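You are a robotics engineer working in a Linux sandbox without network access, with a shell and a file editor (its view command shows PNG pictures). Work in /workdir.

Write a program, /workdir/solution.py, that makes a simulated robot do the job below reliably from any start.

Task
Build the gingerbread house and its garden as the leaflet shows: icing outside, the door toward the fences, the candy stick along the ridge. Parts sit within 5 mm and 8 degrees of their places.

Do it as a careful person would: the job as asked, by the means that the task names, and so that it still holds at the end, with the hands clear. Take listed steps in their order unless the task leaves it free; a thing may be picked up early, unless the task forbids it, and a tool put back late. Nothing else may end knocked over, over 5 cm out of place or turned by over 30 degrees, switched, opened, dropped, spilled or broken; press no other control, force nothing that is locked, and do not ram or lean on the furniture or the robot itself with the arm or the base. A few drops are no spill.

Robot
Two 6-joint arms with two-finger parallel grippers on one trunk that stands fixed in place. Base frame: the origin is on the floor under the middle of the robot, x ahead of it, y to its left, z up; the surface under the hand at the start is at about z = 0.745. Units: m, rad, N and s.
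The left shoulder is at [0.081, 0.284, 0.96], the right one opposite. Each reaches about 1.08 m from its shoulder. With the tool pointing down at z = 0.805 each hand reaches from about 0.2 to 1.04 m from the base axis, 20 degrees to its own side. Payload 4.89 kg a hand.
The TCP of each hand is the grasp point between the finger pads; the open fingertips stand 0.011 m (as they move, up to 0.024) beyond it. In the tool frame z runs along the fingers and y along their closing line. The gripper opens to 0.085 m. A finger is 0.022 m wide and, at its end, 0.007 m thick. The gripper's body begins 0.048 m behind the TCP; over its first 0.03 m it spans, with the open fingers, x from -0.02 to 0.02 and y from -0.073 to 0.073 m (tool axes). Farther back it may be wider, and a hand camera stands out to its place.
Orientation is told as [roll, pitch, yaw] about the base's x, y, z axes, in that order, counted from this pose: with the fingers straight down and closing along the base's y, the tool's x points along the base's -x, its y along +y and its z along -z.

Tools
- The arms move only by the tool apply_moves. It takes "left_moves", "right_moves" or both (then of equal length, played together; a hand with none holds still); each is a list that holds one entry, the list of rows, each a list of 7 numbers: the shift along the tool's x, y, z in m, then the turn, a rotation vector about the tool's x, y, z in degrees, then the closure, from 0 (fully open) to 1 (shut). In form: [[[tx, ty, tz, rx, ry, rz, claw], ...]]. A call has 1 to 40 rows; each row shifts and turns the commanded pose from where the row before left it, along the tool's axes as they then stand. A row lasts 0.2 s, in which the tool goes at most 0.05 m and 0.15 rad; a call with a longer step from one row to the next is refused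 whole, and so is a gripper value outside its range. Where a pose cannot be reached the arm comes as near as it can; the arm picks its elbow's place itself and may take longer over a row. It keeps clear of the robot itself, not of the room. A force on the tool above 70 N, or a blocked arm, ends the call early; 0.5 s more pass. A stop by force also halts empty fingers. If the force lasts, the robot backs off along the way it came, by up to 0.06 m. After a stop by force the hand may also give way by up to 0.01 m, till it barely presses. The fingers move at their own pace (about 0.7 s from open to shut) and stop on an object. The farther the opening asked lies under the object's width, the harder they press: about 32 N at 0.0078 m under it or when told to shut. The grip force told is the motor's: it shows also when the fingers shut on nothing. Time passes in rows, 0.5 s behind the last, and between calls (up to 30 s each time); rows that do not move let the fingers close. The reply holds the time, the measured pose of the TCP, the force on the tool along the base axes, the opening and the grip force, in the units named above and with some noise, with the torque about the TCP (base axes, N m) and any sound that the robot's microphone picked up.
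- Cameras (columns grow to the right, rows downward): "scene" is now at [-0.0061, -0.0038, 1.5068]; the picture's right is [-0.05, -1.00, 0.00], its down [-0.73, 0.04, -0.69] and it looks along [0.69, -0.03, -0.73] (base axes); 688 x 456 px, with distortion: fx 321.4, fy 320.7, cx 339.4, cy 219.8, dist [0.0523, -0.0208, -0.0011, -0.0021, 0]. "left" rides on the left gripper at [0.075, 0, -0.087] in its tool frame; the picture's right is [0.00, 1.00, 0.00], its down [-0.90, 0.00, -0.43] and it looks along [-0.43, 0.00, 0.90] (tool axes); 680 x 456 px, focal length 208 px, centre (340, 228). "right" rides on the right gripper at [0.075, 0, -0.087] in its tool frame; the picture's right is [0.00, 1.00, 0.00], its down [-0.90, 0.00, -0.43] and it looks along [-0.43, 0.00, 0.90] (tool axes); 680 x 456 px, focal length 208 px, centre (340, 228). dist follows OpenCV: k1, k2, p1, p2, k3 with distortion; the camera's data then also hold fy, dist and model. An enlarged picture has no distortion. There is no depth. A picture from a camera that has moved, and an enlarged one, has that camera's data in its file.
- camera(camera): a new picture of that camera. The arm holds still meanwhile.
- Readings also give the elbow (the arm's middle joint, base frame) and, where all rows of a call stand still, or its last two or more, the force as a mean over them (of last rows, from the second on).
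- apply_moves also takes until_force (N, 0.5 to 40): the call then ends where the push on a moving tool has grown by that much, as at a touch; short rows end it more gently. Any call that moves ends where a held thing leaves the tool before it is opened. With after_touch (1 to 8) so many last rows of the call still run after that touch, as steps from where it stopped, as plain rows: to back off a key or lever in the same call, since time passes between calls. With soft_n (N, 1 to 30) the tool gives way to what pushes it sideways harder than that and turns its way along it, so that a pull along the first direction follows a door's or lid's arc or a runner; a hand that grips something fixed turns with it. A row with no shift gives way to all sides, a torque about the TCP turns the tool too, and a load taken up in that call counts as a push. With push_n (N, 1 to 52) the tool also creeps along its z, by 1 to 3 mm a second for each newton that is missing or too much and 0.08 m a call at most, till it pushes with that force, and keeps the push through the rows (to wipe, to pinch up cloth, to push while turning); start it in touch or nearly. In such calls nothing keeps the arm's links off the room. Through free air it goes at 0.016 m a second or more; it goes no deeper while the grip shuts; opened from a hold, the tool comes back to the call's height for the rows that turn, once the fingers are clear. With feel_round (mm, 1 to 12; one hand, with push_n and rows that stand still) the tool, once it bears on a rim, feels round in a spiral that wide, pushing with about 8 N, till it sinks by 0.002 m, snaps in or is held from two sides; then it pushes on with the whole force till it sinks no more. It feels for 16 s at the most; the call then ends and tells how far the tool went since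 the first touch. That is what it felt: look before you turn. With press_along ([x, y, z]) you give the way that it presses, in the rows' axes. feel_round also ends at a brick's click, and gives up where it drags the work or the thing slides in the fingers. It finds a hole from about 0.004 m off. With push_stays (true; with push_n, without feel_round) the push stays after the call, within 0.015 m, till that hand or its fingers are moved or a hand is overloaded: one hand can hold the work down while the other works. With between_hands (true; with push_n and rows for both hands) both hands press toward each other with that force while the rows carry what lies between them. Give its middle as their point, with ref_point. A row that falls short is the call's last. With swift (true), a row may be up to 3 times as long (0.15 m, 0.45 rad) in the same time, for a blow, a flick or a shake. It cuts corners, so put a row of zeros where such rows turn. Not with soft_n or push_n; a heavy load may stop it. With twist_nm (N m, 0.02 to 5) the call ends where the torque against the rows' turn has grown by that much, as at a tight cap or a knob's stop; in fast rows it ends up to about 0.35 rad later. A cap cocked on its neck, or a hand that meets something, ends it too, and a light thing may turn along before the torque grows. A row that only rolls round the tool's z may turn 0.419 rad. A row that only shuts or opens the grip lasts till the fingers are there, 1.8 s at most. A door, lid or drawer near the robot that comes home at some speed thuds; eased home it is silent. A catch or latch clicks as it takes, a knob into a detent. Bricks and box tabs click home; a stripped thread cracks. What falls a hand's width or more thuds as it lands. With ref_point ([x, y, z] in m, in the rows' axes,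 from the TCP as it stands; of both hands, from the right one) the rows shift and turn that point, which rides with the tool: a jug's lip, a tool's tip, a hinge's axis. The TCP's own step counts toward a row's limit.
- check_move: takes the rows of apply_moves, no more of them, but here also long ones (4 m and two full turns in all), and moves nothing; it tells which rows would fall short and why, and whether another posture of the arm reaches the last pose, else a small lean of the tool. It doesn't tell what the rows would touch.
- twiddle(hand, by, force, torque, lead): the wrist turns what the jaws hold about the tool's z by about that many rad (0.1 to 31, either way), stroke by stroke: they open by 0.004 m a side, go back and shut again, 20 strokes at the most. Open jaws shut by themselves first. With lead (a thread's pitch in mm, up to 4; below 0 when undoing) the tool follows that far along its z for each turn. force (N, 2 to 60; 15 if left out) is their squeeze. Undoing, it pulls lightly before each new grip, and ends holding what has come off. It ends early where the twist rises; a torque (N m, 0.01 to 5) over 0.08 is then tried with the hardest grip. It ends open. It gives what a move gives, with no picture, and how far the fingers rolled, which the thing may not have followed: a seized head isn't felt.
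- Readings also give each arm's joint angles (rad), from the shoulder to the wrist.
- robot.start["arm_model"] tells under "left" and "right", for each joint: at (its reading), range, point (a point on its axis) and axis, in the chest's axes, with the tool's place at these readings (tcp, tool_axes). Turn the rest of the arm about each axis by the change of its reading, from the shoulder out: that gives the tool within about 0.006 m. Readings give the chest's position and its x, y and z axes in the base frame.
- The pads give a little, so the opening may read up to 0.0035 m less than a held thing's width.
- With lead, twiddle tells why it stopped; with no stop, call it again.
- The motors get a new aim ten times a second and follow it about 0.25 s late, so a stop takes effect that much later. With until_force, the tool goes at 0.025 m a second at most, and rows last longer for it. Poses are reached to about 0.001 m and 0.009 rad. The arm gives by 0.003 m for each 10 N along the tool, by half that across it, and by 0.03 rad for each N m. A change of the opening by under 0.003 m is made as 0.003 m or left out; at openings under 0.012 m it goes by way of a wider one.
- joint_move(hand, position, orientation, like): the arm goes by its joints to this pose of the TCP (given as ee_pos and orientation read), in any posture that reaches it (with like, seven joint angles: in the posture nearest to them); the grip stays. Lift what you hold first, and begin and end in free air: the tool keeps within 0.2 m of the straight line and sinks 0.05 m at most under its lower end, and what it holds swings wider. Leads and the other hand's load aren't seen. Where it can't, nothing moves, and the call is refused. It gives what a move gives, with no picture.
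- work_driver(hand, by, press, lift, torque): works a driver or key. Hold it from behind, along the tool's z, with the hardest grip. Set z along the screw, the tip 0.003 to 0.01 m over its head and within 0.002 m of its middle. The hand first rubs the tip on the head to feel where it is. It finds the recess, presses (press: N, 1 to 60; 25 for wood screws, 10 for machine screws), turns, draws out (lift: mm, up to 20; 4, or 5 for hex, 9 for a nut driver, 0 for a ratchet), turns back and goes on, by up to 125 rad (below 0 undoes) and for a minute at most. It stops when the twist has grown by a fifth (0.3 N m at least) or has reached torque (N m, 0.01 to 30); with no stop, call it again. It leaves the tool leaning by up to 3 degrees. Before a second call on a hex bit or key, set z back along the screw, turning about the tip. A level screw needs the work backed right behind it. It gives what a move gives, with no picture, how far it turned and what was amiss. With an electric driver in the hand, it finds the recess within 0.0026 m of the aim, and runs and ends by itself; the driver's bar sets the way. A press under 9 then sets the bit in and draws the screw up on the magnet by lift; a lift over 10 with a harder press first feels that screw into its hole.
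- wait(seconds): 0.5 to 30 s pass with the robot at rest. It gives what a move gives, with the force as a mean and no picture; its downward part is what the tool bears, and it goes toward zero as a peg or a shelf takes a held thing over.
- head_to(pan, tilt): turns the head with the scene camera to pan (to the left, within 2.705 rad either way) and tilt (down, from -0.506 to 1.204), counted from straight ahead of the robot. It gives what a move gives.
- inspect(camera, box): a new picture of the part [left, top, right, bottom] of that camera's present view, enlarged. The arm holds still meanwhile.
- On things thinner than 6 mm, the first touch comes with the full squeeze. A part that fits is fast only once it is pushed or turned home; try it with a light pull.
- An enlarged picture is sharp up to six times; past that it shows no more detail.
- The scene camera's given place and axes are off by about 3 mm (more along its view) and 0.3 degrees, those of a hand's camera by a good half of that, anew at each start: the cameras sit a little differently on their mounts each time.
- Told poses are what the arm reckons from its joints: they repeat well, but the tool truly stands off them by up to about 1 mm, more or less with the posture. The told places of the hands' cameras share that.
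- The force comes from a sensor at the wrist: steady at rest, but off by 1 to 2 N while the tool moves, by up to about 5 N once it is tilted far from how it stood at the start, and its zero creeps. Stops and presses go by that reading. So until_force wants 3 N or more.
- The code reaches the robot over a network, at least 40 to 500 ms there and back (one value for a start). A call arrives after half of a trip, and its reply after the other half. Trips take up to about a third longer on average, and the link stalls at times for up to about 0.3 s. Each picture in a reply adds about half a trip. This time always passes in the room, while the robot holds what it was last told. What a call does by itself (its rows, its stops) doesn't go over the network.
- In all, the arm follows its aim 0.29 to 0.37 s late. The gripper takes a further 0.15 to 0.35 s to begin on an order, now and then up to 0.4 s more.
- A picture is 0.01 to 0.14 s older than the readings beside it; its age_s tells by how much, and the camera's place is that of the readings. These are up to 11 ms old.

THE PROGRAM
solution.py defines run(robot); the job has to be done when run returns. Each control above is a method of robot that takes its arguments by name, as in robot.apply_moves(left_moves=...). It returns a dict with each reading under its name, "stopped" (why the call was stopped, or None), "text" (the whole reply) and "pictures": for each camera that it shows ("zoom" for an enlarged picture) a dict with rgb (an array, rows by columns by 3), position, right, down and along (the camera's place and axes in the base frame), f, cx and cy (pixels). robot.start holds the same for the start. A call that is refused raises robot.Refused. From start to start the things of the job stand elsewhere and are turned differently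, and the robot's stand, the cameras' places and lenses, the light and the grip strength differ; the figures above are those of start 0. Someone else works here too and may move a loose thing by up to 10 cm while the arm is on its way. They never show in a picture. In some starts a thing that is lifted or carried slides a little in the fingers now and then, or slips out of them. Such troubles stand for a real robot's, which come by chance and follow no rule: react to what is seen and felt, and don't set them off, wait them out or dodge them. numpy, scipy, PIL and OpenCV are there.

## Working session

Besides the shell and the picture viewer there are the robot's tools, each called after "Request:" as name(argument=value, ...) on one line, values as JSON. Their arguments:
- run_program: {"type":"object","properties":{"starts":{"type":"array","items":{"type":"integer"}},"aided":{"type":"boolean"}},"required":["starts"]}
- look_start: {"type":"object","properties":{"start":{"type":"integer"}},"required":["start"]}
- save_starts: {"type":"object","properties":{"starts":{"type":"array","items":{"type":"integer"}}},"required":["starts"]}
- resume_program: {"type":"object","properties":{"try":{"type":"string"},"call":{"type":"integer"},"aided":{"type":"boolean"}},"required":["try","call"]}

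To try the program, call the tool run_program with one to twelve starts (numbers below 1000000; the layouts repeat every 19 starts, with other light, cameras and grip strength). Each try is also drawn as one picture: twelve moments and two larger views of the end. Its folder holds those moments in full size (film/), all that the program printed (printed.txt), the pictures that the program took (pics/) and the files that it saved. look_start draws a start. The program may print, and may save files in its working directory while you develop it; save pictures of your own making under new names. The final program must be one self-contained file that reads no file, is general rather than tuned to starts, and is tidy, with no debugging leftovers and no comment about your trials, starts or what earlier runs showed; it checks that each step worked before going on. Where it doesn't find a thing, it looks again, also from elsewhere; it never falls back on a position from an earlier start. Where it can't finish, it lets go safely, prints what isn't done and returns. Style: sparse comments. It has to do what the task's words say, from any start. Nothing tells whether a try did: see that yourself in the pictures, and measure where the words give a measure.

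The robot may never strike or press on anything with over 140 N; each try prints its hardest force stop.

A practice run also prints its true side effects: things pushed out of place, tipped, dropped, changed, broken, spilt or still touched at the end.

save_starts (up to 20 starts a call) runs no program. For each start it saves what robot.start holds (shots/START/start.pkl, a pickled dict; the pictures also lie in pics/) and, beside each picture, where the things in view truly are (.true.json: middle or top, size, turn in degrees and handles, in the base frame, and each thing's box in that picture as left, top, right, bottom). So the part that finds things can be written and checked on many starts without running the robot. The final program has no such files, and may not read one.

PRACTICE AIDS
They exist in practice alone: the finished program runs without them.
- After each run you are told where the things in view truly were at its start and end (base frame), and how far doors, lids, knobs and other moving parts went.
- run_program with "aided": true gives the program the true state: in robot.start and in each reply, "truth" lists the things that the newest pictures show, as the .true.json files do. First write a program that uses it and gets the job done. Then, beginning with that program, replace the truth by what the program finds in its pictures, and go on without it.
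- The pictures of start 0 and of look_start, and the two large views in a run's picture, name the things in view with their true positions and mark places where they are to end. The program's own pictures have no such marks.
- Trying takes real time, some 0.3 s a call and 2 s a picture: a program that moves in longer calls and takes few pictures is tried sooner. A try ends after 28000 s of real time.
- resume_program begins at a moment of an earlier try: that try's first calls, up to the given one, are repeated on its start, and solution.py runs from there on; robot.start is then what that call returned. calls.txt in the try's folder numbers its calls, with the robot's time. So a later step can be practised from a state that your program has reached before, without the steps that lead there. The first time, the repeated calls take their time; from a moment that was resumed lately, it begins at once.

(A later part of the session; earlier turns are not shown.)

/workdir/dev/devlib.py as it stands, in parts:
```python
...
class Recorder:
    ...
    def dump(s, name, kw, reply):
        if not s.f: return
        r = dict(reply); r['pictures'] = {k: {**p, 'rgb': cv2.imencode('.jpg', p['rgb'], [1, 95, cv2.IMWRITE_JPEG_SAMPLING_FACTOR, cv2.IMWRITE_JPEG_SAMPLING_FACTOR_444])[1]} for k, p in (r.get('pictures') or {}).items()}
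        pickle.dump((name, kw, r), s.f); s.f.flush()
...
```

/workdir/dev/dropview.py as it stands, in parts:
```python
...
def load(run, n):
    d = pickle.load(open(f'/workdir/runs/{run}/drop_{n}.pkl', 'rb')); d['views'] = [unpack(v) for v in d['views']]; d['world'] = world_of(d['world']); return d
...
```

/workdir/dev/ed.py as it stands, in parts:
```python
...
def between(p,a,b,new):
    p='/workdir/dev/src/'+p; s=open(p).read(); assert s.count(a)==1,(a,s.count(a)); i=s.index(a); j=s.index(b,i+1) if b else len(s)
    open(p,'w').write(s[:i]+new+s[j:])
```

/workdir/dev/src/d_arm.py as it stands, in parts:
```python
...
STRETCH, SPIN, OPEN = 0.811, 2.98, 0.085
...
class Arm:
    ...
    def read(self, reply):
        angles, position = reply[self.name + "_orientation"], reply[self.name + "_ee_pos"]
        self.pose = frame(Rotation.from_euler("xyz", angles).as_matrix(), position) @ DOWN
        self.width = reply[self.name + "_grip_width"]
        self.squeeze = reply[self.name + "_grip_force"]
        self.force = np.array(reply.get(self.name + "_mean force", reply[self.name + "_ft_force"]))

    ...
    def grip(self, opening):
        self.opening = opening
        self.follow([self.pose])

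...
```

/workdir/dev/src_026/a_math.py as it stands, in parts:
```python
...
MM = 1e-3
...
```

```bash
cd /workdir; cp solution.py dev/sol_029.py; cat > solution.py <<'E'
import numpy as np, pickle
def run(robot):
    rng = np.random.default_rng(1); out = []
    def g(l, r, n=1):
        rep = robot.apply_moves(left_moves=[[[0]*6+[1-l/85]]*n], right_moves=[[[0]*6+[1-r/85]]*n])
        out.append((l, rep['left_grip_width']*1e3, rep['left_grip_force'], r, rep['right_grip_width']*1e3, rep['right_grip_force'], rep['t']))
    for k in range(30):
        g(24, 11); g(7.2, 7.2)
    for a in np.arange(8, 5, -0.1):
        g(11, 12); g(a, a)
    for a in np.arange(8, 5, -0.1):
        g(10.2, 16); g(a, a)
    for k in range(30):
        g(*rng.uniform(10, 13, 2)); g(6.5, 6.5)
    pickle.dump(out, open('g.pkl', 'wb'))
E
grep -n -B3 -A8 'fetch gable' runs/029_start113/log.txt | grep -v try | tail -22 | cut -c1-150; tail -3 runs/029_start113/calls.txt | cut -c1-200; sed -n '95,100p' runs/029_start113/calls.txt | cut -c1-300
```

```text
145-    #37 75.8 l [678.2 354.2 850.2] F [-0.23 -0.53 0.74] w 24.1 g 0.1 {'until_force': 5}  
146-    #38 78.2 l [677.3 354.9 842.9] F [-0.1 -0.44 0.97] w 24.1 g 0.1 {'until_force': 4}  
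147-    #39 79.7 l [677.3 354.9 842.9] F [-0.12 -0.43 1.01] w 8.0 g 0.1   
148-    #40 81.0 l [677.3 354.9 842.9] F [-0.15 -0.42 1.02] w 11.9 g 0.1   
149-    #41 82.3 l [677.3 354.9 842.9] F [-0.17 -0.41 1.01] w 7.7 g 0.0   
150-    #42 84.0 l [677.3 354.9 842.9] F [-0.11 -0.42 1.01] w 11.9 g 0.1   
151-    #43 85.3 l [677.3 354.9 842.9] F [-0.14 -0.38 0.98] w 7.7 g 0.1   
152-    #44 86.6 l [677.3 354.9 842.9] F [-0.14 -0.43 0.98] w 11.5 g 0.1   
--
187-  board [0.07 0.16 -0.05 -0.02 0.06 0.05] 0.95 1823 [-0.01 -0.7 0.01 0.05] [-0.87 2.5 0.05 -0.09]
190:fetch gable [742.79 358.69 750.83 0.17 0.1 -86.64] 0.8 0.93 513
191-    #73 127.3 l [742.9 358.1 889.9] F [0. -1.3 0.8] w 23.4 g 0.1 {'until_force': 6}  
192-  board [0.09 -0.07 -0.1 0.02 -0.08 -0.02] 0.96 1800 [0.03 -0.52 0.02 0.06] [-1.47 3.27 0.11 -0.05]
195:fetch gable [742.69 358.38 750.62 0.06 0.03 -86.77] 0.83 0.92 504
196-    #77 131.9 l [743.2 358.9 850.7] F [0.28 -1.1 0.64] w 23.4 g 0.1 {'until_force': 5}  
197-    #78 134.6 l [742. 358. 842.3] F [-0.1 -0.81 0.83] w 23.4 g 0.1 {'until_force': 4}  
198-    #79 136.1 l [742. 358. 842.4] F [-0.06 -0.81 0.86] w 7.3 g 0.1   
199-    #80 137.9 l [742. 358. 842.4] F [-0.07 -0.8 0.86] w 11.5 g 0.1   
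200-    #81 139.4 l [742. 358. 842.4] F [-0.08 -0.78 0.82] w 6.6 g 0.0   
201-    #82 141.1 l [742. 358. 842.4] F [-0.07 -0.8 0.81] w 10.9 g 0.0   
202-    #83 142.6 l [742. 358. 842.4] F [-0.05 -0.8 0.81] w 6.3 g 20.8   
203-hold [0.24 0.67 -0.47 0.15 0.17 0.08]
560 927.5 s inspect
561 927.8 s inspect
562 928.1 s inspect
95 160.4 s inspect
96 160.7 s inspect
97 160.9 s inspect
98 162.9 s apply_moves
99 164.5 s apply_moves
100 166.5 s apply_moves
```

Request:
run_program(starts=[111,113])

```text
start 111: the program ran to its end; ended at 389 s after 240 calls; force stops 0; side effects: none; picture: runs/030_start111/film.png
truly, at the start (base frame, m): slotted house base middle [0.694, -0.019, 0.753], turned -90.0 degrees; door gable middle [0.757, 0.375, 0.802], turned -91.0 degrees; window gable middle [0.822, 0.373, 0.802], turned -91.0 degrees; gingerbread side middle [0.692, 0.376, 0.778], turned -91.0 degrees; gingerbread side middle [0.627, 0.378, 0.778], turned -91.0 degrees; gingerbread tree middle [0.819, 0.238, 0.79], turned -91.0 degrees; gingerbread tree middle [0.754, 0.24, 0.79], turned -91.0 degrees; red lollipop middle [0.749, 0.155, 0.756], turned 78.0 degrees; red lollipop middle [0.607, 0.211, 0.762], turned -156.0 degrees; gingerbread man middle [0.689, 0.241, 0.784], turned -91.0 degrees; gingerbread fence middle [0.624, -0.237, 0.769], turned -91.0 degrees; gingerbread fence middle [0.622, -0.342, 0.769], turned -91.0 degrees; gingerbread roof middle [0.759, -0.221, 0.761], turned -91.0 degrees; gingerbread roof middle [0.758, -0.326, 0.761], turned -91.0 degrees; candy stick middle [0.756, -0.402, 0.765], turned -91.0 degrees; roof board middle [0.713, -0.298, 0.755], turned -91.0 degrees
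truly, at the end (base frame, m): slotted house base middle [0.694, -0.019, 0.753], turned -90.0 degrees; door gable middle [0.757, 0.375, 0.802], turned -91.0 degrees; window gable middle [0.822, 0.373, 0.802], turned -91.0 degrees; gingerbread side middle [0.692, 0.376, 0.778], turned -91.0 degrees; gingerbread side middle [0.627, 0.378, 0.778], turned -91.0 degrees; gingerbread tree middle [0.819, 0.238, 0.79], turned -91.0 degrees; gingerbread tree middle [0.754, 0.24, 0.79], turned -91.0 degrees; red lollipop middle [0.749, 0.155, 0.756], turned 78.0 degrees; red lollipop middle [0.607, 0.211, 0.762], turned -156.0 degrees; gingerbread man middle [0.689, 0.241, 0.784], turned -91.0 degrees; gingerbread fence middle [0.624, -0.237, 0.769], turned -91.0 degrees; gingerbread fence middle [0.622, -0.342, 0.769], turned -91.0 degrees; gingerbread roof middle [0.759, -0.221, 0.761], turned -91.0 degrees; gingerbread roof middle [0.758, -0.326, 0.761], turned -91.0 degrees; candy stick middle [0.756, -0.402, 0.765], turned -91.0 degrees; roof board middle [0.713, -0.298, 0.755], turned -91.0 degrees

start 113: the program ran to its end; ended at 381 s after 240 calls; force stops 0; side effects: none; picture: runs/030_start113/film.png
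truly, at the start (base frame, m): slotted house base middle [0.687, -0.016, 0.753], turned -89.0 degrees; door gable middle [0.677, 0.355, 0.802], turned -87.0 degrees; window gable middle [0.742, 0.358, 0.802], turned -87.0 degrees; gingerbread side middle [0.612, 0.351, 0.778], turned -87.0 degrees; gingerbread side middle [0.548, 0.347, 0.778], turned -87.0 degrees; gingerbread tree middle [0.75, 0.224, 0.79], turned -87.0 degrees; gingerbread tree middle [0.685, 0.22, 0.79], turned -87.0 degrees; red lollipop middle [0.501, 0.246, 0.756], turned 150.0 degrees; red lollipop middle [0.593, 0.174, 0.758], turned 7.0 degrees; gingerbread man middle [0.62, 0.216, 0.784], turned -87.0 degrees; gingerbread fence middle [0.525, -0.256, 0.769], turned -84.0 degrees; gingerbread fence middle [0.535, -0.36, 0.769], turned -84.0 degrees; gingerbread roof middle [0.657, -0.225, 0.761], turned -84.0 degrees; gingerbread roof middle [0.644, -0.332, 0.761], turned -88.0 degrees; candy stick middle [0.675, -0.405, 0.765], turned -84.0 degrees; roof board middle [0.62, -0.307, 0.755], turned -84.0 degrees
truly, at the end (base frame, m): slotted house base middle [0.687, -0.016, 0.753], turned -89.0 degrees; door gable middle [0.677, 0.355, 0.802], turned -87.0 degrees; window gable middle [0.742, 0.358, 0.802], turned -87.0 degrees; gingerbread side middle [0.612, 0.351, 0.778], turned -87.0 degrees; gingerbread side middle [0.548, 0.347, 0.778], turned -87.0 degrees; gingerbread tree middle [0.75, 0.224, 0.79], turned -87.0 degrees; gingerbread tree middle [0.685, 0.22, 0.79], turned -87.0 degrees; red lollipop middle [0.501, 0.246, 0.756], turned 150.0 degrees; red lollipop middle [0.593, 0.174, 0.758], turned 7.0 degrees; gingerbread man middle [0.62, 0.216, 0.784], turned -87.0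 degrees; gingerbread fence middle [0.525, -0.256, 0.769], turned -84.0 degrees; gingerbread fence middle [0.535, -0.36, 0.769], turned -84.0 degrees; gingerbread roof middle [0.657, -0.225, 0.761], turned -84.0 degrees; gingerbread roof middle [0.644, -0.332, 0.761], turned -88.0 degrees; candy stick middle [0.675, -0.405, 0.765], turned -84.0 degrees; roof board middle [0.62, -0.307, 0.755], turned -84.0 degrees
```

```bash
cd /workdir; cp dev/sol_029.py solution.py; python3 - <<'E'
import pickle,numpy as np
for s in(111,113):
    D=np.array(pickle.load(open(f'/workdir/runs/030_start{s}/g.pkl','rb')))
    print(s)
    for name,sl in(('rep',slice(0,60)),('ramp1',slice(60,120)),('ramp2',slice(120,180)),('rand',slice(180,240))):
        d=D[sl]
        for h in(0,3):
            o,c=d[0::2],d[1::2]
            if name=='rand':
                i=np.argsort(o[:,h]); print(name,h,' '.join(f'{o[k,h]:.1f}:{o[k,h+1]:.1f}>{c[k,h+1]:.1f}' for k in i))
            else: print(name,h,'open',sorted(set(o[:,h+1].round(1))),' '.join((f'{a:.1f}>' if name!='rep' else '')+f'{b:.1f}' for a,b in c[:,h:h+2]), 'maxF',c[:,h+2].max())
    print('dt',np.diff(D[:40,6]).round(1))
E
```

```text
111
rep 0 open [np.float64(23.7), np.float64(24.0), np.float64(24.3)] 6.4 6.7 7.7 7.7 7.7 7.0 6.1 6.4 6.7 8.0 8.0 6.4 6.7 8.0 8.0 8.0 8.0 8.0 6.4 6.7 7.0 6.7 7.7 7.7 7.0 6.4 7.0 8.0 6.4 6.7 maxF 0.2
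rep 3 open [np.float64(10.2), np.float64(10.9), np.float64(11.2), np.float64(11.5)] 6.7 7.0 6.7 7.7 6.7 8.0 6.4 6.7 7.7 6.7 7.7 7.7 7.7 7.0 7.0 6.7 7.7 7.0 8.0 7.0 7.0 6.7 8.0 7.7 7.0 6.4 6.7 6.4 6.4 6.7 maxF 0.3
ramp1 0 open [np.float64(10.2), np.float64(10.9), np.float64(11.2), np.float64(11.5)] 8.0>7.7 7.9>7.7 7.8>7.0 7.7>8.3 7.6>6.7 7.5>8.0 7.4>7.7 7.3>7.0 7.2>6.4 7.1>6.7 7.0>7.7 6.9>6.1 6.8>6.1 6.7>6.1 6.6>6.4 6.5>6.7 6.4>6.1 6.3>6.1 6.2>6.4 6.1>6.4 6.0>6.7 5.9>5.1 5.8>4.8 5.7>5.8 5.6>5.8 5.5>5.1 5.4>4.8 5.3>5.8 5.2>5.8 5.1>5.1 maxF 0.1
ramp1 3 open [np.float64(11.5), np.float64(12.2), np.float64(12.5)] 8.0>8.0 7.9>8.0 7.8>8.0 7.7>8.3 7.6>6.7 7.5>7.7 7.4>6.7 7.3>8.0 7.2>8.0 7.1>6.1 7.0>6.4 6.9>6.7 6.8>7.7 6.7>7.0 6.6>6.7 6.5>5.8 6.4>7.0 6.3>6.4 6.2>7.0 6.1>6.4 6.0>6.7 5.9>5.8 5.8>5.1 5.7>6.4 5.6>5.1 5.5>6.1 5.4>4.5 5.3>4.8 5.2>6.1 5.1>5.8 maxF 0.2
ramp2 0 open [np.float64(9.6), np.float64(9.9), np.float64(10.2), np.float64(10.9)] 8.0>8.3 7.9>7.0 7.8>8.0 7.7>7.0 7.6>8.3 7.5>6.7 7.4>7.7 7.3>7.7 7.2>7.7 7.1>7.0 7.0>6.7 6.9>7.0 6.8>6.1 6.7>6.1 6.6>6.1 6.5>5.8 6.4>6.4 6.3>6.4 6.2>6.4 6.1>5.1 6.0>6.1 5.9>6.4 5.8>4.8 5.7>6.1 5.6>6.4 5.5>6.4 5.4>4.8 5.3>4.8 5.2>5.1 5.1>4.5 maxF 0.2
ramp2 3 open [np.float64(15.7), np.float64(16.0), np.float64(16.3)] 8.0>7.7 7.9>7.0 7.8>8.3 7.7>6.7 7.6>7.7 7.5>7.0 7.4>8.0 7.3>6.4 7.2>6.7 7.1>7.7 7.0>7.0 6.9>6.7 6.8>7.7 6.7>7.0 6.6>6.4 6.5>6.7 6.4>5.8 6.3>5.8 6.2>5.1 6.1>6.7 6.0>5.8 5.9>5.8 5.8>5.8 5.7>4.8 5.6>6.1 5.5>6.1 5.4>6.1 5.3>6.1 5.2>4.5 5.1>4.8 maxF 0.2
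rand 0 10.1:9.9>6.4 10.4:10.9>6.4 10.4:10.9>7.0 10.4:9.9>6.4 10.5:10.9>5.8 10.6:9.9>6.4 10.6:9.9>7.0 10.6:10.2>7.0 10.9:10.2>6.7 10.9:11.2>6.1 11.0:11.2>6.4 11.4:11.2>6.7 11.5:11.2>6.4 11.5:11.5>7.0 11.5:11.2>6.4 11.5:11.5>5.8 11.6:12.2>5.8 11.6:11.5>7.0 11.8:11.5>7.0 11.8:12.2>6.1 11.9:11.5>6.7 11.9:11.5>5.8 12.0:12.5>7.0 12.3:12.2>6.1 12.3:12.2>6.1 12.5:12.5>6.4 12.5:12.5>6.4 12.6:12.8>7.0 12.6:12.5>6.7 12.9:13.1>6.7
rand 3 10.1:10.2>7.0 10.2:10.2>6.4 10.2:10.2>6.7 10.3:10.9>6.4 10.8:10.2>7.0 10.8:10.2>7.0 10.8:10.2>7.0 10.8:11.2>6.4 11.2:11.2>6.4 11.2:10.9>6.4 11.3:11.2>6.7 11.4:11.5>7.0 11.4:11.2>6.7 11.5:11.2>6.4 11.6:11.2>6.4 11.6:11.2>6.7 12.2:12.5>6.4 12.3:12.5>7.0 12.3:12.5>7.0 12.4:12.5>6.4 12.4:12.8>5.8 12.4:12.5>7.0 12.5:12.2>6.4 12.6:12.5>6.4 12.6:12.8>7.0 12.8:13.1>6.4 12.8:12.8>7.0 12.9:12.8>5.8 12.9:13.1>6.7 12.9:12.5>7.0
dt [1.5 1.6 1.7 1.5 1.4 1.5 1.8 1.5 1.5 1.5 1.9 1.4 1.7 1.4 1.7 1.5 1.8 1.5
 2.  1.7 1.7 1.6 1.7 1.5 1.8 1.5 1.8 1.5 1.8 1.5 1.5 1.4 1.9 1.5 1.8 1.5
 1.7 1.6 1.9]
113
rep 0 open [np.float64(23.4), np.float64(24.1), np.float64(24.5)] 8.0 7.7 7.7 7.3 6.6 8.0 7.7 7.7 7.3 6.3 7.3 6.3 6.6 7.7 6.6 8.0 6.3 6.6 7.3 6.6 7.7 7.7 7.3 6.3 7.3 6.3 7.3 5.9 6.3 6.6 maxF 0.2
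rep 3 open [np.float64(10.5), np.float64(10.9), np.float64(11.2), np.float64(11.5)] 6.6 7.3 6.3 6.6 6.6 7.7 6.6 8.0 6.6 6.6 7.3 6.6 7.3 6.6 6.6 6.3 6.6 7.7 8.0 6.3 6.6 7.7 6.6 7.7 6.6 8.0 7.3 6.6 6.6 6.6 maxF 0.2
ramp1 0 open [np.float64(10.5), np.float64(10.9), np.float64(11.2), np.float64(11.5)] 8.0>8.0 7.9>8.0 7.8>8.4 7.7>8.8 7.6>7.7 7.5>7.3 7.4>6.3 7.3>6.6 7.2>6.6 7.1>7.3 7.0>6.3 6.9>6.6 6.8>6.3 6.7>5.9 6.6>6.3 6.5>6.6 6.4>5.6 6.3>5.6 6.2>5.3 6.1>6.6 6.0>5.6 5.9>5.6 5.8>5.3 5.7>4.9 5.6>5.9 5.5>5.6 5.4>5.6 5.3>5.6 5.2>4.9 5.1>3.8 maxF 0.2
ramp1 3 open [np.float64(11.5), np.float64(11.9), np.float64(12.3)] 8.0>7.7 7.9>7.3 7.8>6.6 7.7>8.0 7.6>8.0 7.5>7.7 7.4>7.7 7.3>7.7 7.2>6.6 7.1>5.9 7.0>6.3 6.9>6.6 6.8>7.3 6.7>6.6 6.6>7.7 6.5>7.3 6.4>6.3 6.3>6.6 6.2>5.6 6.1>6.6 6.0>5.9 5.9>5.9 5.8>5.9 5.7>5.9 5.6>5.9 5.5>5.6 5.4>5.6 5.3>5.6 5.2>5.3 5.1>3.8 maxF 0.2
ramp2 0 open [np.float64(8.8), np.float64(9.5), np.float64(10.1), np.float64(10.5), np.float64(10.9)] 8.0>8.0 7.9>8.0 7.8>8.8 7.7>8.8 7.6>8.8 7.5>8.8 7.4>8.8 7.3>8.8 7.2>8.8 7.1>8.8 7.0>8.8 6.9>7.7 6.8>5.9 6.7>7.7 6.6>7.3 6.5>6.3 6.4>7.3 6.3>6.6 6.2>6.3 6.1>6.3 6.0>5.3 5.9>6.6 5.8>5.3 5.7>5.6 5.6>4.9 5.5>5.9 5.4>6.3 5.3>4.9 5.2>5.3 5.1>4.9 maxF 0.2
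ramp2 3 open [np.float64(15.7), np.float64(16.1), np.float64(16.4)] 8.0>8.4 7.9>7.3 7.8>8.0 7.7>8.4 7.6>7.3 7.5>8.4 7.4>6.3 7.3>7.3 7.2>6.3 7.1>6.6 7.0>5.9 6.9>6.3 6.8>6.3 6.7>7.3 6.6>6.6 6.5>5.6 6.4>6.6 6.3>5.9 6.2>5.9 6.1>6.3 6.0>6.3 5.9>5.3 5.8>6.3 5.7>4.9 5.6>5.9 5.5>5.9 5.4>5.9 5.3>5.9 5.2>5.9 5.1>4.6 maxF 0.2
rand 0 10.1:9.5>7.3 10.4:10.5>6.3 10.4:10.5>6.6 10.4:10.9>5.9 10.5:10.9>5.6 10.6:11.2>5.9 10.6:10.9>5.9 10.6:10.5>6.3 10.9:11.2>6.3 10.9:10.9>7.3 11.0:10.5>7.3 11.4:11.2>6.3 11.5:11.5>7.3 11.5:11.5>6.6 11.5:11.5>5.6 11.5:11.5>7.3 11.6:11.9>5.6 11.6:11.9>5.6 11.8:11.5>7.3 11.8:11.9>5.6 11.9:12.3>6.6 11.9:12.3>6.3 12.0:11.9>5.9 12.3:12.3>6.6 12.3:12.9>5.6 12.5:12.3>6.6 12.5:11.9>6.3 12.6:11.9>6.3 12.6:12.3>6.6 12.9:13.3>6.6
rand 3 10.1:10.5>6.6 10.2:10.5>6.3 10.2:10.5>6.6 10.3:10.1>5.9 10.8:11.2>6.3 10.8:10.5>7.3 10.8:10.9>5.9 10.8:11.2>5.9 11.2:11.5>5.6 11.2:11.5>7.3 11.3:11.2>6.3 11.4:11.9>5.6 11.4:11.2>6.6 11.5:11.2>6.3 11.6:11.5>7.3 11.6:11.5>7.3 12.2:12.3>6.6 12.3:12.3>7.3 12.3:11.9>6.3 12.4:12.3>6.6 12.4:12.3>6.6 12.4:12.9>5.6 12.5:11.9>6.3 12.6:12.3>7.3 12.6:12.9>7.3 12.8:12.3>6.6 12.8:12.3>7.3 12.9:13.3>6.3 12.9:12.9>5.9 12.9:13.3>6.3
dt [1.7 1.5 1.7 1.4 1.5 1.5 1.5 1.5 1.8 1.7 1.9 1.5 1.6 1.5 1.9 1.5 1.9 1.5
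 1.8 1.5 1.7 1.5 1.4 1.5 1.9 1.5 1.6 1.5 1.8 1.5 1.9 1.5 1.9 1.4 1.9 1.5
 1.7 1.5 1.9]
```

```bash
cd /workdir; cat > solution.py <<'E'
import numpy as np, pickle
def run(robot):
    rng = np.random.default_rng(1); out = []
    def g(l):
        rep = robot.apply_moves(left_moves=[[[0]*6+[1-l/85]]])
        return l, rep['left_grip_width']*1e3, rep['left_grip_force']
    for k in range(16):
        A = (6.7, 6.5)[k % 2]; seq = [g(rng.uniform(18, 24)), g(A)]
        while seq[-1][2] < 1.6 and len(seq) < 18:
            seq += [g(seq[-1][1] + 4), g(A)]
        out.append(('P', A, seq))
    for k in range(80):
        A = (6.3, 6.45, 6.6, 6.75)[k % 4]
        out.append(('R', A, [g(rng.uniform(10.8, 14)), g(A)]))
    pickle.dump(out, open('g.pkl', 'wb'))
E
for r in 029_start113 029_start111 028_start109 028_start107 029_start114; do echo $r; grep -m2 "until_force': 4" runs/$r/log.txt | cut -c1-120; done
```

```text
029_start113
    #38 78.2 l [677.3 354.9 842.9] F [-0.1 -0.44 0.97] w 24.1 g 0.1 {'until_force': 4}  
    #61 110.0 l [673. -15.5 855.8] F [-0.02 -0.86 0.51] w 6.6 g 2.6 {'until_force': 4}  
029_start111
    #38 79.2 l [755.4 374.4 843.1] F [0.26 -0.27 0.53] w 24.0 g 0.1 {'until_force': 4}  
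    #51 97.0 l [681.1 -18.9 855.6] F [0.41 -0.54 0.14] w 6.7 g 1.8 {'until_force': 4}  
028_start109
    #38 77.8 r [685.2 195.8 843.1] F [0.28 0.68 -0.11] w 24.1 g 0.0 {'until_force': 4}  
    #53 97.7 r [745.6 -156.3 856. ] F [0.01 0.73 -0.93] w 6.7 g 1.5 {'until_force': 4}  
028_start107
    #38 73.1 l [735.1 256.9 843.2] F [-0.07 0.05 -0.19] w 23.5 g 0.0 {'until_force': 4}  
    #60 99.1 l [724.6 -95. 855.1] F [-0.17 0.62 -0.25] w 6.4 g 19.4 {'until_force': 4}  
029_start114
    #38 78.5 l [744.8 311.2 843.2] F [0.27 0.13 -0.07] w 24.3 g 0.1 {'until_force': 4}  
    #53 98.2 l [739.3 -49.1 854.4] F [0.5 0.07 -0.09] w 6.7 g 3.0 {'until_force': 4}  
```

Request:
resume_program(try="029_start113", call=38)

```text
start 113: the program ran to its end; ended at 407 s after 224 calls; force stops 0; side effects: none; picture: runs/031_start113/film.png
truly, at the start (base frame, m): slotted house base middle [0.687, -0.016, 0.753], turned -89.0 degrees; door gable middle [0.677, 0.355, 0.802], turned -87.0 degrees; window gable middle [0.742, 0.358, 0.802], turned -87.0 degrees; gingerbread side middle [0.612, 0.351, 0.778], turned -87.0 degrees; gingerbread side middle [0.548, 0.347, 0.778], turned -87.0 degrees; gingerbread tree middle [0.75, 0.224, 0.79], turned -87.0 degrees; gingerbread tree middle [0.685, 0.22, 0.79], turned -87.0 degrees; red lollipop middle [0.501, 0.246, 0.756], turned 150.0 degrees; red lollipop middle [0.593, 0.174, 0.758], turned 7.0 degrees; gingerbread man middle [0.62, 0.216, 0.784], turned -87.0 degrees; gingerbread fence middle [0.525, -0.256, 0.769], turned -84.0 degrees; gingerbread fence middle [0.535, -0.36, 0.769], turned -84.0 degrees; gingerbread roof middle [0.657, -0.225, 0.761], turned -84.0 degrees; gingerbread roof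 middle [0.644, -0.332, 0.761], turned -88.0 degrees; candy stick middle [0.675, -0.405, 0.765], turned -84.0 degrees; roof board middle [0.62, -0.307, 0.755], turned -84.0 degrees
truly, at the end (base frame, m): slotted house base middle [0.687, -0.016, 0.753], turned -89.0 degrees; door gable middle [0.678, 0.354, 0.802], turned -87.0 degrees; window gable middle [0.742, 0.358, 0.802], turned -87.0 degrees; gingerbread side middle [0.612, 0.351, 0.778], turned -87.0 degrees; gingerbread side middle [0.548, 0.347, 0.778], turned -87.0 degrees; gingerbread tree middle [0.75, 0.224, 0.79], turned -87.0 degrees; gingerbread tree middle [0.685, 0.22, 0.79], turned -87.0 degrees; red lollipop middle [0.501, 0.246, 0.756], turned 150.0 degrees; red lollipop middle [0.593, 0.173, 0.758], turned 6.0 degrees; gingerbread man middle [0.62, 0.216, 0.784], turned -87.0 degrees; gingerbread fence middle [0.525, -0.256, 0.769], turned -84.0 degrees; gingerbread fence middle [0.535, -0.36, 0.769], turned -84.0 degrees; gingerbread roof middle [0.657, -0.225, 0.761], turned -84.0 degrees; gingerbread roof middle [0.644, -0.332, 0.761], turned -88.0 degrees; candy stick middle [0.675, -0.405, 0.765], turned -84.0 degrees; gable board middle [0.645, 0.303, 0.753], turned -87.0 degrees
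```

Request:
resume_program(try="028_start107", call=38)

```text
start 107: the program ran to its end; ended at 413 s after 268 calls; force stops 0; side effects: gb front is still touched; picture: runs/032_start107/film.png
truly, at the start (base frame, m): slotted house base middle [0.725, -0.107, 0.753], turned -177.0 degrees; door gable middle [0.734, 0.257, 0.802], turned -88.0 degrees; window gable middle [0.799, 0.259, 0.802], turned -88.0 degrees; gingerbread side middle [0.669, 0.255, 0.778], turned -88.0 degrees; gingerbread side middle [0.604, 0.252, 0.778], turned -88.0 degrees; gingerbread tree middle [0.804, 0.124, 0.79], turned -88.0 degrees; gingerbread tree middle [0.739, 0.122, 0.79], turned -88.0 degrees; red lollipop middle [0.557, 0.132, 0.756], turned -173.0 degrees; red lollipop middle [0.58, 0.054, 0.756], turned -59.0 degrees; gingerbread man middle [0.674, 0.12, 0.784], turned -88.0 degrees; gingerbread fence middle [0.654, -0.317, 0.769], turned -90.0 degrees; gingerbread fence middle [0.654, -0.422, 0.769], turned -90.0 degrees; gingerbread roof middle [0.789, -0.299, 0.761], turned -90.0 degrees; gingerbread roof middle [0.789, -0.404, 0.761], turned -90.0 degrees; candy stick middle [0.789, -0.48, 0.765], turned -90.0 degrees; gable board middle [0.701, 0.206, 0.753], turned -88.0 degrees
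truly, at the end (base frame, m): slotted house base middle [0.725, -0.107, 0.753], turned -177.0 degrees; door gable middle [0.735, 0.258, 0.802], turned -88.0 degrees; window gable middle [0.799, 0.259, 0.802], turned -88.0 degrees; gingerbread side middle [0.669, 0.255, 0.778], turned -88.0 degrees; gingerbread side middle [0.604, 0.252, 0.778], turned -88.0 degrees; gingerbread tree middle [0.804, 0.124, 0.79], turned -88.0 degrees; gingerbread tree middle [0.739, 0.122, 0.79], turned -88.0 degrees; red lollipop middle [0.557, 0.132, 0.756], turned -173.0 degrees; red lollipop middle [0.58, 0.054, 0.756], turned -59.0 degrees; gingerbread man middle [0.674, 0.12, 0.784], turned -88.0 degrees; gingerbread fence middle [0.654, -0.317, 0.769], turned -90.0 degrees; gingerbread fence middle [0.654, -0.422, 0.769], turned -90.0 degrees; gingerbread roof middle [0.789, -0.299, 0.761], turned -90.0 degrees; gingerbread roof middle [0.789, -0.404, 0.761], turned -90.0 degrees; candy stick middle [0.789, -0.48, 0.765], turned -90.0 degrees; gable board middle [0.701, 0.206, 0.753], turned -88.0 degrees
```

Request:
resume_program(try="029_start114", call=38)

```text
start 114: the program ran to its end; ended at 403 s after 236 calls; force stops 0; side effects: none; picture: runs/033_start114/film.png
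truly, at the start (base frame, m): slotted house base middle [0.751, -0.052, 0.753], turned -98.0 degrees; door gable middle [0.745, 0.311, 0.802], turned -94.0 degrees; window gable middle [0.81, 0.306, 0.802], turned -94.0 degrees; gingerbread side middle [0.68, 0.316, 0.778], turned -94.0 degrees; gingerbread side middle [0.615, 0.321, 0.778], turned -94.0 degrees; gingerbread tree middle [0.799, 0.171, 0.79], turned -94.0 degrees; gingerbread tree middle [0.734, 0.176, 0.79], turned -94.0 degrees; red lollipop middle [0.702, 0.221, 0.762], turned 159.0 degrees; red lollipop middle [0.58, 0.143, 0.762], turned -174.0 degrees; gingerbread man middle [0.669, 0.181, 0.784], turned -94.0 degrees; gingerbread fence middle [0.574, -0.288, 0.769], turned -90.0 degrees; gingerbread fence middle [0.573, -0.393, 0.769], turned -90.0 degrees; gingerbread roof middle [0.709, -0.271, 0.761], turned -90.0 degrees; gingerbread roof middle [0.708, -0.376, 0.761], turned -90.0 degrees; candy stick middle [0.707, -0.452, 0.765], turned -90.0 degrees; gable board middle [0.706, 0.264, 0.753], turned -94.0 degrees
truly, at the end (base frame, m): slotted house base middle [0.751, -0.052, 0.753], turned -98.0 degrees; door gable middle [0.745, 0.311, 0.802], turned -95.0 degrees; window gable middle [0.81, 0.306, 0.802], turned -94.0 degrees; gingerbread side middle [0.68, 0.316, 0.778], turned -94.0 degrees; gingerbread side middle [0.615, 0.321, 0.778], turned -94.0 degrees; gingerbread tree middle [0.799, 0.171, 0.79], turned -94.0 degrees; gingerbread tree middle [0.734, 0.176, 0.79], turned -94.0 degrees; red lollipop middle [0.702, 0.221, 0.762], turned 159.0 degrees; red lollipop middle [0.58, 0.143, 0.762], turned -174.0 degrees; gingerbread man middle [0.669, 0.181, 0.784], turned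 -94.0 degrees; gingerbread fence middle [0.574, -0.288, 0.769], turned -90.0 degrees; gingerbread fence middle [0.573, -0.393, 0.769], turned -90.0 degrees; gingerbread roof middle [0.709, -0.271, 0.761], turned -90.0 degrees; gingerbread roof middle [0.708, -0.376, 0.761], turned -90.0 degrees; candy stick middle [0.707, -0.452, 0.765], turned -90.0 degrees; gable board middle [0.706, 0.264, 0.753], turned -94.0 degrees
```

```bash
cd /workdir; cp dev/sol_029.py solution.py; python3 - <<'E'
import pickle,numpy as np,glob
for r in sorted(glob.glob('/workdir/runs/03[123]*')):
    D=pickle.load(open(r+'/g.pkl','rb')); print(r)
    for t,A,seq in D:
        if t=='P': print('  ',A,' '.join(f'({w:.1f})' if a>9 else f'{w:.1f}/{f}' for a,w,f in seq))
    for a in(6.3,6.45,6.6,6.75):
        print(a,' '.join(f'{s[0][1]:.1f}:{s[1][2]}' for s in sorted([seq for t,A,seq in D if t=='R' and A==a],key=lambda s:s[0][1])))
E
```

```text
/workdir/runs/031_start113
   6.7 (20.6) 6.6/2.5
   6.5 (23.4) 6.6/2.5
   6.7 (18.9) 7.3/0.1 (11.2) 6.6/0.6 (10.9) 6.6/1.5 (10.9) 6.6/0.6 (10.9) 6.6/1.7
   6.5 (23.4) 6.6/2.8
   6.7 (19.6) 7.3/0.1 (11.2) 6.6/0.3 (10.9) 6.6/1.6
   6.5 (20.6) 6.6/1.8
   6.7 (22.7) 7.3/0.0 (11.2) 6.6/0.4 (10.9) 6.6/1.8
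   6.5 (20.6) 6.6/2.9
   6.7 (21.7) 7.3/0.0 (11.2) 6.6/0.0 (10.9) 6.6/2.1
   6.5 (17.5) 6.6/3.1
   6.7 (22.7) 7.3/0.1 (11.2) 6.6/0.1 (10.9) 6.6/1.8
   6.5 (21.7) 6.6/3.0
   6.7 (19.6) 7.3/0.1 (11.2) 6.6/0.9 (10.9) 6.6/1.6
   6.5 (22.7) 6.6/2.1
   6.7 (19.6) 7.3/0.1 (11.2) 6.6/0.2 (10.9) 6.6/2.0
   6.5 (20.6) 6.6/2.3
6.3 10.9:2.2 11.5:3.1 11.5:2.6 11.5:2.4 11.5:2.6 11.5:2.6 11.9:2.2 11.9:1.9 12.9:2.9 12.9:2.2 12.9:3.0 12.9:2.7 12.9:2.5 13.6:2.7 13.6:2.2 13.6:3.0 13.6:3.0 13.6:2.7 13.6:2.7 13.6:2.8
6.45 10.9:0.0 10.9:2.7 10.9:0.2 11.5:0.1 11.5:0.0 11.5:0.1 11.5:0.0 11.5:2.7 12.9:0.0 12.9:0.1 12.9:0.1 12.9:0.0 13.6:0.0 13.6:0.0 13.6:0.1 13.6:0.1 13.6:0.1 13.6:0.2 13.6:0.1 13.6:0.1
6.6 11.2:0.8 11.2:0.1 11.2:0.5 11.2:0.1 11.9:1.5 12.3:0.1 12.3:0.1 12.3:0.7 12.3:0.2 12.3:0.2 12.3:0.8 12.3:0.1 12.3:0.9 12.9:0.1 13.3:0.2 13.3:0.2 13.3:0.5 13.3:0.2 13.3:1.0 13.6:0.1
6.75 10.9:1.7 10.9:1.5 10.9:1.3 10.9:1.7 11.2:0.2 11.2:0.4 11.5:0.1 11.9:1.9 11.9:1.5 11.9:1.6 11.9:1.6 11.9:2.3 11.9:1.7 12.9:1.5 12.9:1.7 12.9:2.3 12.9:2.0 14.0:1.5 14.0:1.6 14.0:1.3
/workdir/runs/032_start107
   6.7 (20.7) 7.6/0.0 (11.5) 7.3/0.1 (11.2) 7.3/0.6 (11.2) 6.7/1.3 (10.9) 7.6/0.0 (11.5) 7.3/0.0 (11.2) 6.7/1.2 (10.9) 6.7/1.4 (10.9) 6.7/1.5
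   6.5 (23.5) 6.7/2.7
   6.7 (18.8) 7.6/0.0 (11.5) 7.3/0.0 (11.2) 6.7/0.8 (10.9) 7.6/0.1 (11.5) 7.3/0.1 (11.2) 6.7/0.8 (10.9) 6.7/0.8 (10.9) 6.7/1.7
   6.5 (23.5) 6.7/2.6
   6.7 (19.6) 7.6/0.1 (11.5) 7.3/0.1 (11.2) 6.7/1.1 (10.9) 6.7/1.1 (10.9) 6.7/1.7
   6.5 (20.7) 6.7/2.6
   6.7 (22.7) 7.6/0.1 (11.5) 7.3/0.1 (11.2) 6.7/1.7
   6.5 (20.7) 6.7/2.1
   6.7 (21.6) 7.6/0.0 (11.5) 7.3/0.1 (11.2) 6.7/1.0 (10.9) 6.7/1.9
   6.5 (17.6) 6.7/2.7
   6.7 (22.7) 7.6/0.0 (11.5) 7.3/0.0 (11.2) 6.7/1.5 (10.9) 6.7/0.1 (10.9) 6.7/1.9
   6.5 (21.6) 6.7/2.4
   6.7 (19.6) 7.6/0.1 (11.5) 7.3/0.1 (11.2) 6.7/1.4 (10.9) 6.7/2.0
   6.5 (22.7) 6.7/2.8
   6.7 (19.6) 7.6/0.2 (11.5) 7.3/0.0 (11.2) 6.7/1.0 (10.9) 6.7/0.7 (10.9) 6.7/1.4 (10.9) 6.7/1.0 (10.9) 6.7/0.9 (10.9) 6.7/1.8
   6.5 (20.7) 6.7/2.3
6.3 11.2:1.5 11.2:0.4 11.5:2.9 11.5:0.2 11.5:0.1 12.0:1.3 12.3:1.0 12.3:0.4 12.9:2.8 12.9:2.4 13.2:1.1 13.2:0.8 13.2:1.2 13.2:1.2 13.2:1.2 13.7:0.1 13.7:0.1 13.7:0.0 14.0:1.7 14.0:1.1
6.45 10.9:1.6 10.9:1.8 10.9:2.0 11.5:0.1 11.5:2.9 11.5:2.4 12.0:1.8 12.0:1.2 12.0:0.8 12.0:1.8 12.9:2.4 12.9:1.8 12.9:2.1 13.2:1.2 13.2:0.4 13.7:2.1 13.7:2.8 14.0:2.0 14.0:1.6 14.0:1.6
6.6 10.9:1.7 10.9:2.2 11.5:0.0 11.5:2.3 11.5:2.4 11.5:2.3 12.9:0.0 12.9:0.1 12.9:0.0 12.9:0.0 12.9:2.1 12.9:1.9 12.9:1.9 12.9:0.0 12.9:1.8 12.9:0.0 13.7:0.1 13.7:0.1 13.7:0.0 13.7:0.0
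6.75 10.9:0.0 10.9:0.2 10.9:1.3 11.5:0.1 11.5:0.0 11.5:0.1 11.5:0.1 11.5:0.0 11.5:0.1 11.5:0.0 12.0:1.5 12.3:0.0 12.9:0.0 12.9:0.0 12.9:0.1 13.7:0.0 13.7:0.1 13.7:0.1 13.7:0.1 14.3:0.1
/workdir/runs/033_start114
   6.7 (21.6) 7.2/0.0 (11.2) 6.7/1.5 (10.9) 6.7/2.5
   6.5 (23.7) 7.2/0.0 (11.2) 6.7/1.1 (10.9) 6.7/1.7
   6.7 (18.9) 7.7/0.0 (11.5) 6.7/0.2 (10.9) 6.7/2.5
   6.5 (23.7) 6.7/3.3
   6.7 (19.5) 7.2/0.0 (11.2) 6.7/1.0 (10.9) 6.7/1.8
   6.5 (20.8) 7.2/0.1 (11.2) 6.7/0.6 (10.9) 6.7/1.9
   6.7 (22.7) 7.7/0.0 (11.5) 6.7/0.4 (10.9) 6.7/1.9
   6.5 (20.8) 6.7/3.3
   6.7 (21.6) 7.2/0.1 (11.2) 6.7/1.6
   6.5 (17.9) 6.7/2.4
   6.7 (22.7) 7.2/0.1 (11.2) 6.7/0.7 (10.9) 6.7/2.4
   6.5 (21.6) 7.7/0.0 (11.5) 6.7/0.2 (10.9) 6.7/1.8
   6.7 (19.5) 7.7/0.1 (11.5) 7.2/0.1 (11.2) 6.7/2.0
   6.5 (22.7) 6.7/3.9
   6.7 (19.5) 7.2/0.1 (11.2) 6.7/0.8 (10.9) 6.7/0.1 (10.9) 6.7/2.2
   6.5 (20.8) 6.7/3.4
6.3 10.9:2.5 10.9:4.1 11.5:0.1 11.5:2.9 11.5:3.7 11.5:3.7 12.0:1.9 12.5:0.0 12.8:3.8 12.8:3.7 12.8:3.3 12.8:3.6 13.1:0.8 13.6:4.0 13.6:3.1 13.6:3.6 13.6:3.8 13.6:3.8 13.6:3.2 14.1:2.8
6.45 10.4:0.1 10.4:0.2 10.9:1.2 11.5:0.0 11.5:0.1 12.0:2.1 12.0:1.3 12.5:1.2 12.5:0.0 12.5:0.1 12.5:0.0 12.8:2.9 13.6:0.1 13.6:0.0 13.6:0.2 13.6:0.1 13.6:0.0 13.6:0.0 13.6:0.1 13.6:0.1
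6.6 11.2:1.3 11.2:1.4 11.2:0.8 11.5:3.2 12.0:2.6 12.0:1.6 12.0:1.3 12.5:0.0 12.5:0.5 12.8:0.1 12.8:2.4 12.8:0.0 13.1:1.1 13.1:0.9 13.1:1.0 13.1:1.0 13.1:0.8 13.1:1.2 13.1:1.9 13.1:1.7
6.75 10.9:2.1 10.9:2.6 10.9:2.6 10.9:2.0 11.2:1.3 11.5:0.1 11.5:0.0 11.5:0.0 11.5:0.0 11.5:0.0 12.0:2.3 12.8:2.3 12.8:2.3 12.8:2.3 12.8:2.7 12.8:0.0 13.6:0.2 13.6:0.0 14.1:2.6 14.4:0.1
```

```bash
cd /workdir; python3 - <<'E'
exec(open('/workdir/dev/ed.py').read())
between('d_arm.py',"        for k in range(10):\n            closed","    def release",'''        for k in range(12):
            closed = self.width
            least = grasp.width - 0.5 * MM if k < 8 and closed > grasp.width - 0.55 * MM else 0
            self.grip(min(closed + 4 * MM, OPEN))
            self.grip(max(closed - (0.75 + 0.07 * k) * MM, least))
            if self.squeeze > min(1.6, 2 - 0.12 * k) or self.width < grasp.width - 3.6 * MM:
                return

''')
E
sh dev/mk.sh; ls runs/029_start116/*study* runs/029_start116/w*.pkl | tail -12; cat dev/t38.py; cat dev/sh.py; grep -n "TROUBLE" -B6 runs/029_start116/log.txt | head -20 | cut -c1-220
```

```text
runs/029_start116/w244.pkl
runs/029_start116/w251.pkl
runs/029_start116/w282.pkl
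runs/029_start116/w309.pkl
runs/029_start116/w339.pkl
runs/029_start116/w378.pkl
runs/029_start116/w414.pkl
runs/029_start116/w443.pkl
runs/029_start116/w473.pkl
runs/029_start116/w505.pkl
runs/029_start116/w512.pkl
runs/029_start116/w518.pkl
exec(open('/workdir/dev/dropview.py').read())
w=world_of(pickle.load(open(sys.argv[1],'rb'))); P=planner_of(w); g=[p for p in w.parts if p.kind==sys.argv[2] and not p.goal][0]; g.mark=g.mark or 'window'
t=time.time(); print(tell(P.choose()),time.time()-t)
for drop in [None]+[p for p in w.parts if p is not g and np.linalg.norm(p.middle-g.middle)<0.13]:
    if drop: w.parts.remove(drop)
    room=Room(w,g); tk=P.takes(room,g,False); print(drop and (drop.kind,drop.middle),len(tk),[(a.name,round(c,1),round(np.arccos(-(g.pose@gr.tool)[2,2])/DEG)) for a,gr,c in tk][:12], tell(P.onward([g],w.open_goals())))
    if drop: w.parts.append(drop)
import cv2,numpy as np,sys,glob
# sh.py scale run:n run:n ...
ims=[]
for a in sys.argv[2:]:
    run,n=a.split(':'); f=glob.glob(f'/workdir/runs/{run}/s{int(n):03d}_*.jpg')[0]; a=cv2.imread(f)
    t=[a[y:y+456,x:x+680] for y in range(0,a.shape[0],456) for x in (0,680)][:3]; t+=[t[0]*0]*(3-len(t)); ims.append(np.hstack(t))
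s=float(sys.argv[1]); cv2.imwrite('/workdir/v/a.png',cv2.resize(np.vstack(ims),None,fx=s,fy=s,interpolation=cv2.INTER_AREA))
377-    #222 370.6 r [769.3 -4.7 930.4] F [2.3 0.9 -0.5] w 14.3 g 12.4   
378-  board [0.19 0.08 -0.06 -0.01 -0.01 0. ] 0.82 741 [0.56 0.56 0. 0.03] [-0.31 -2.59 0.02 0. ]
379-     try [-0.37 0.46 -1.35 1.38 -0.41 0.64] 0.44 0.8 924
380-     try [0.07 0.79 -1.84 2.06 -0.74 1.1 ] 0.46 0.83 922
381-     try [0.09 0.78 -1.87 2.06 -0.76 1.1 ] 0.46 0.83 923
382-sight roof [-0.81 0.03 5.99 0.35 179.9 -0.1 ] 0.54 0.78 SLID high
383:TROUBLE there is no free way for the arm
--
429-    #243 413.3 r [621.2 -579.4 890.2] F [0. -0.4 0.7] w 23.6 g 0.1   
430-     try [-0.08 -0.15 0.27 -0.27 1.05 0.04] 0.79 0.85 739
431-     try [-0.09 -0.21 0.33 -0.42 1.24 0.06] 0.77 0.85 739
432-  rethink roof 0.6 0.96 -> 0.79 0.85 [-0.09 -0.3 7.52 0.14 178.69 1.46]
433-study roof [625.29 -515.96 746.62] [0.01 0.16 -0.99] 0.79 0.85 739 [0.09 0.11 0.17 0.22 0.29 0.06]
434-icing roof 4 20880 0.194 1665 848 -0.6
435:TROUBLE no part was found that can be moved on
--
801-    #501 845.2 l [769.2 43.1 819.6] F [-0.39 -0.19 -0.16] w 16.1 g 0.0   
802-    #502 847.2 l [769. 43.2 862.3] F [0. -0.5 -0.4] w 16.1 g 0.1   
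803-  board [-0.13 0.22 -0.22 0.01 -0.01 0.02] 0.96 1061 [0.73 0.11 0.02 -0.03] [-1.46 2.65 0.05 0.02]
804-     try [0.05 0.08 -0.39 -0.04 -0.04 0.08] 0.86 0.75 214
```

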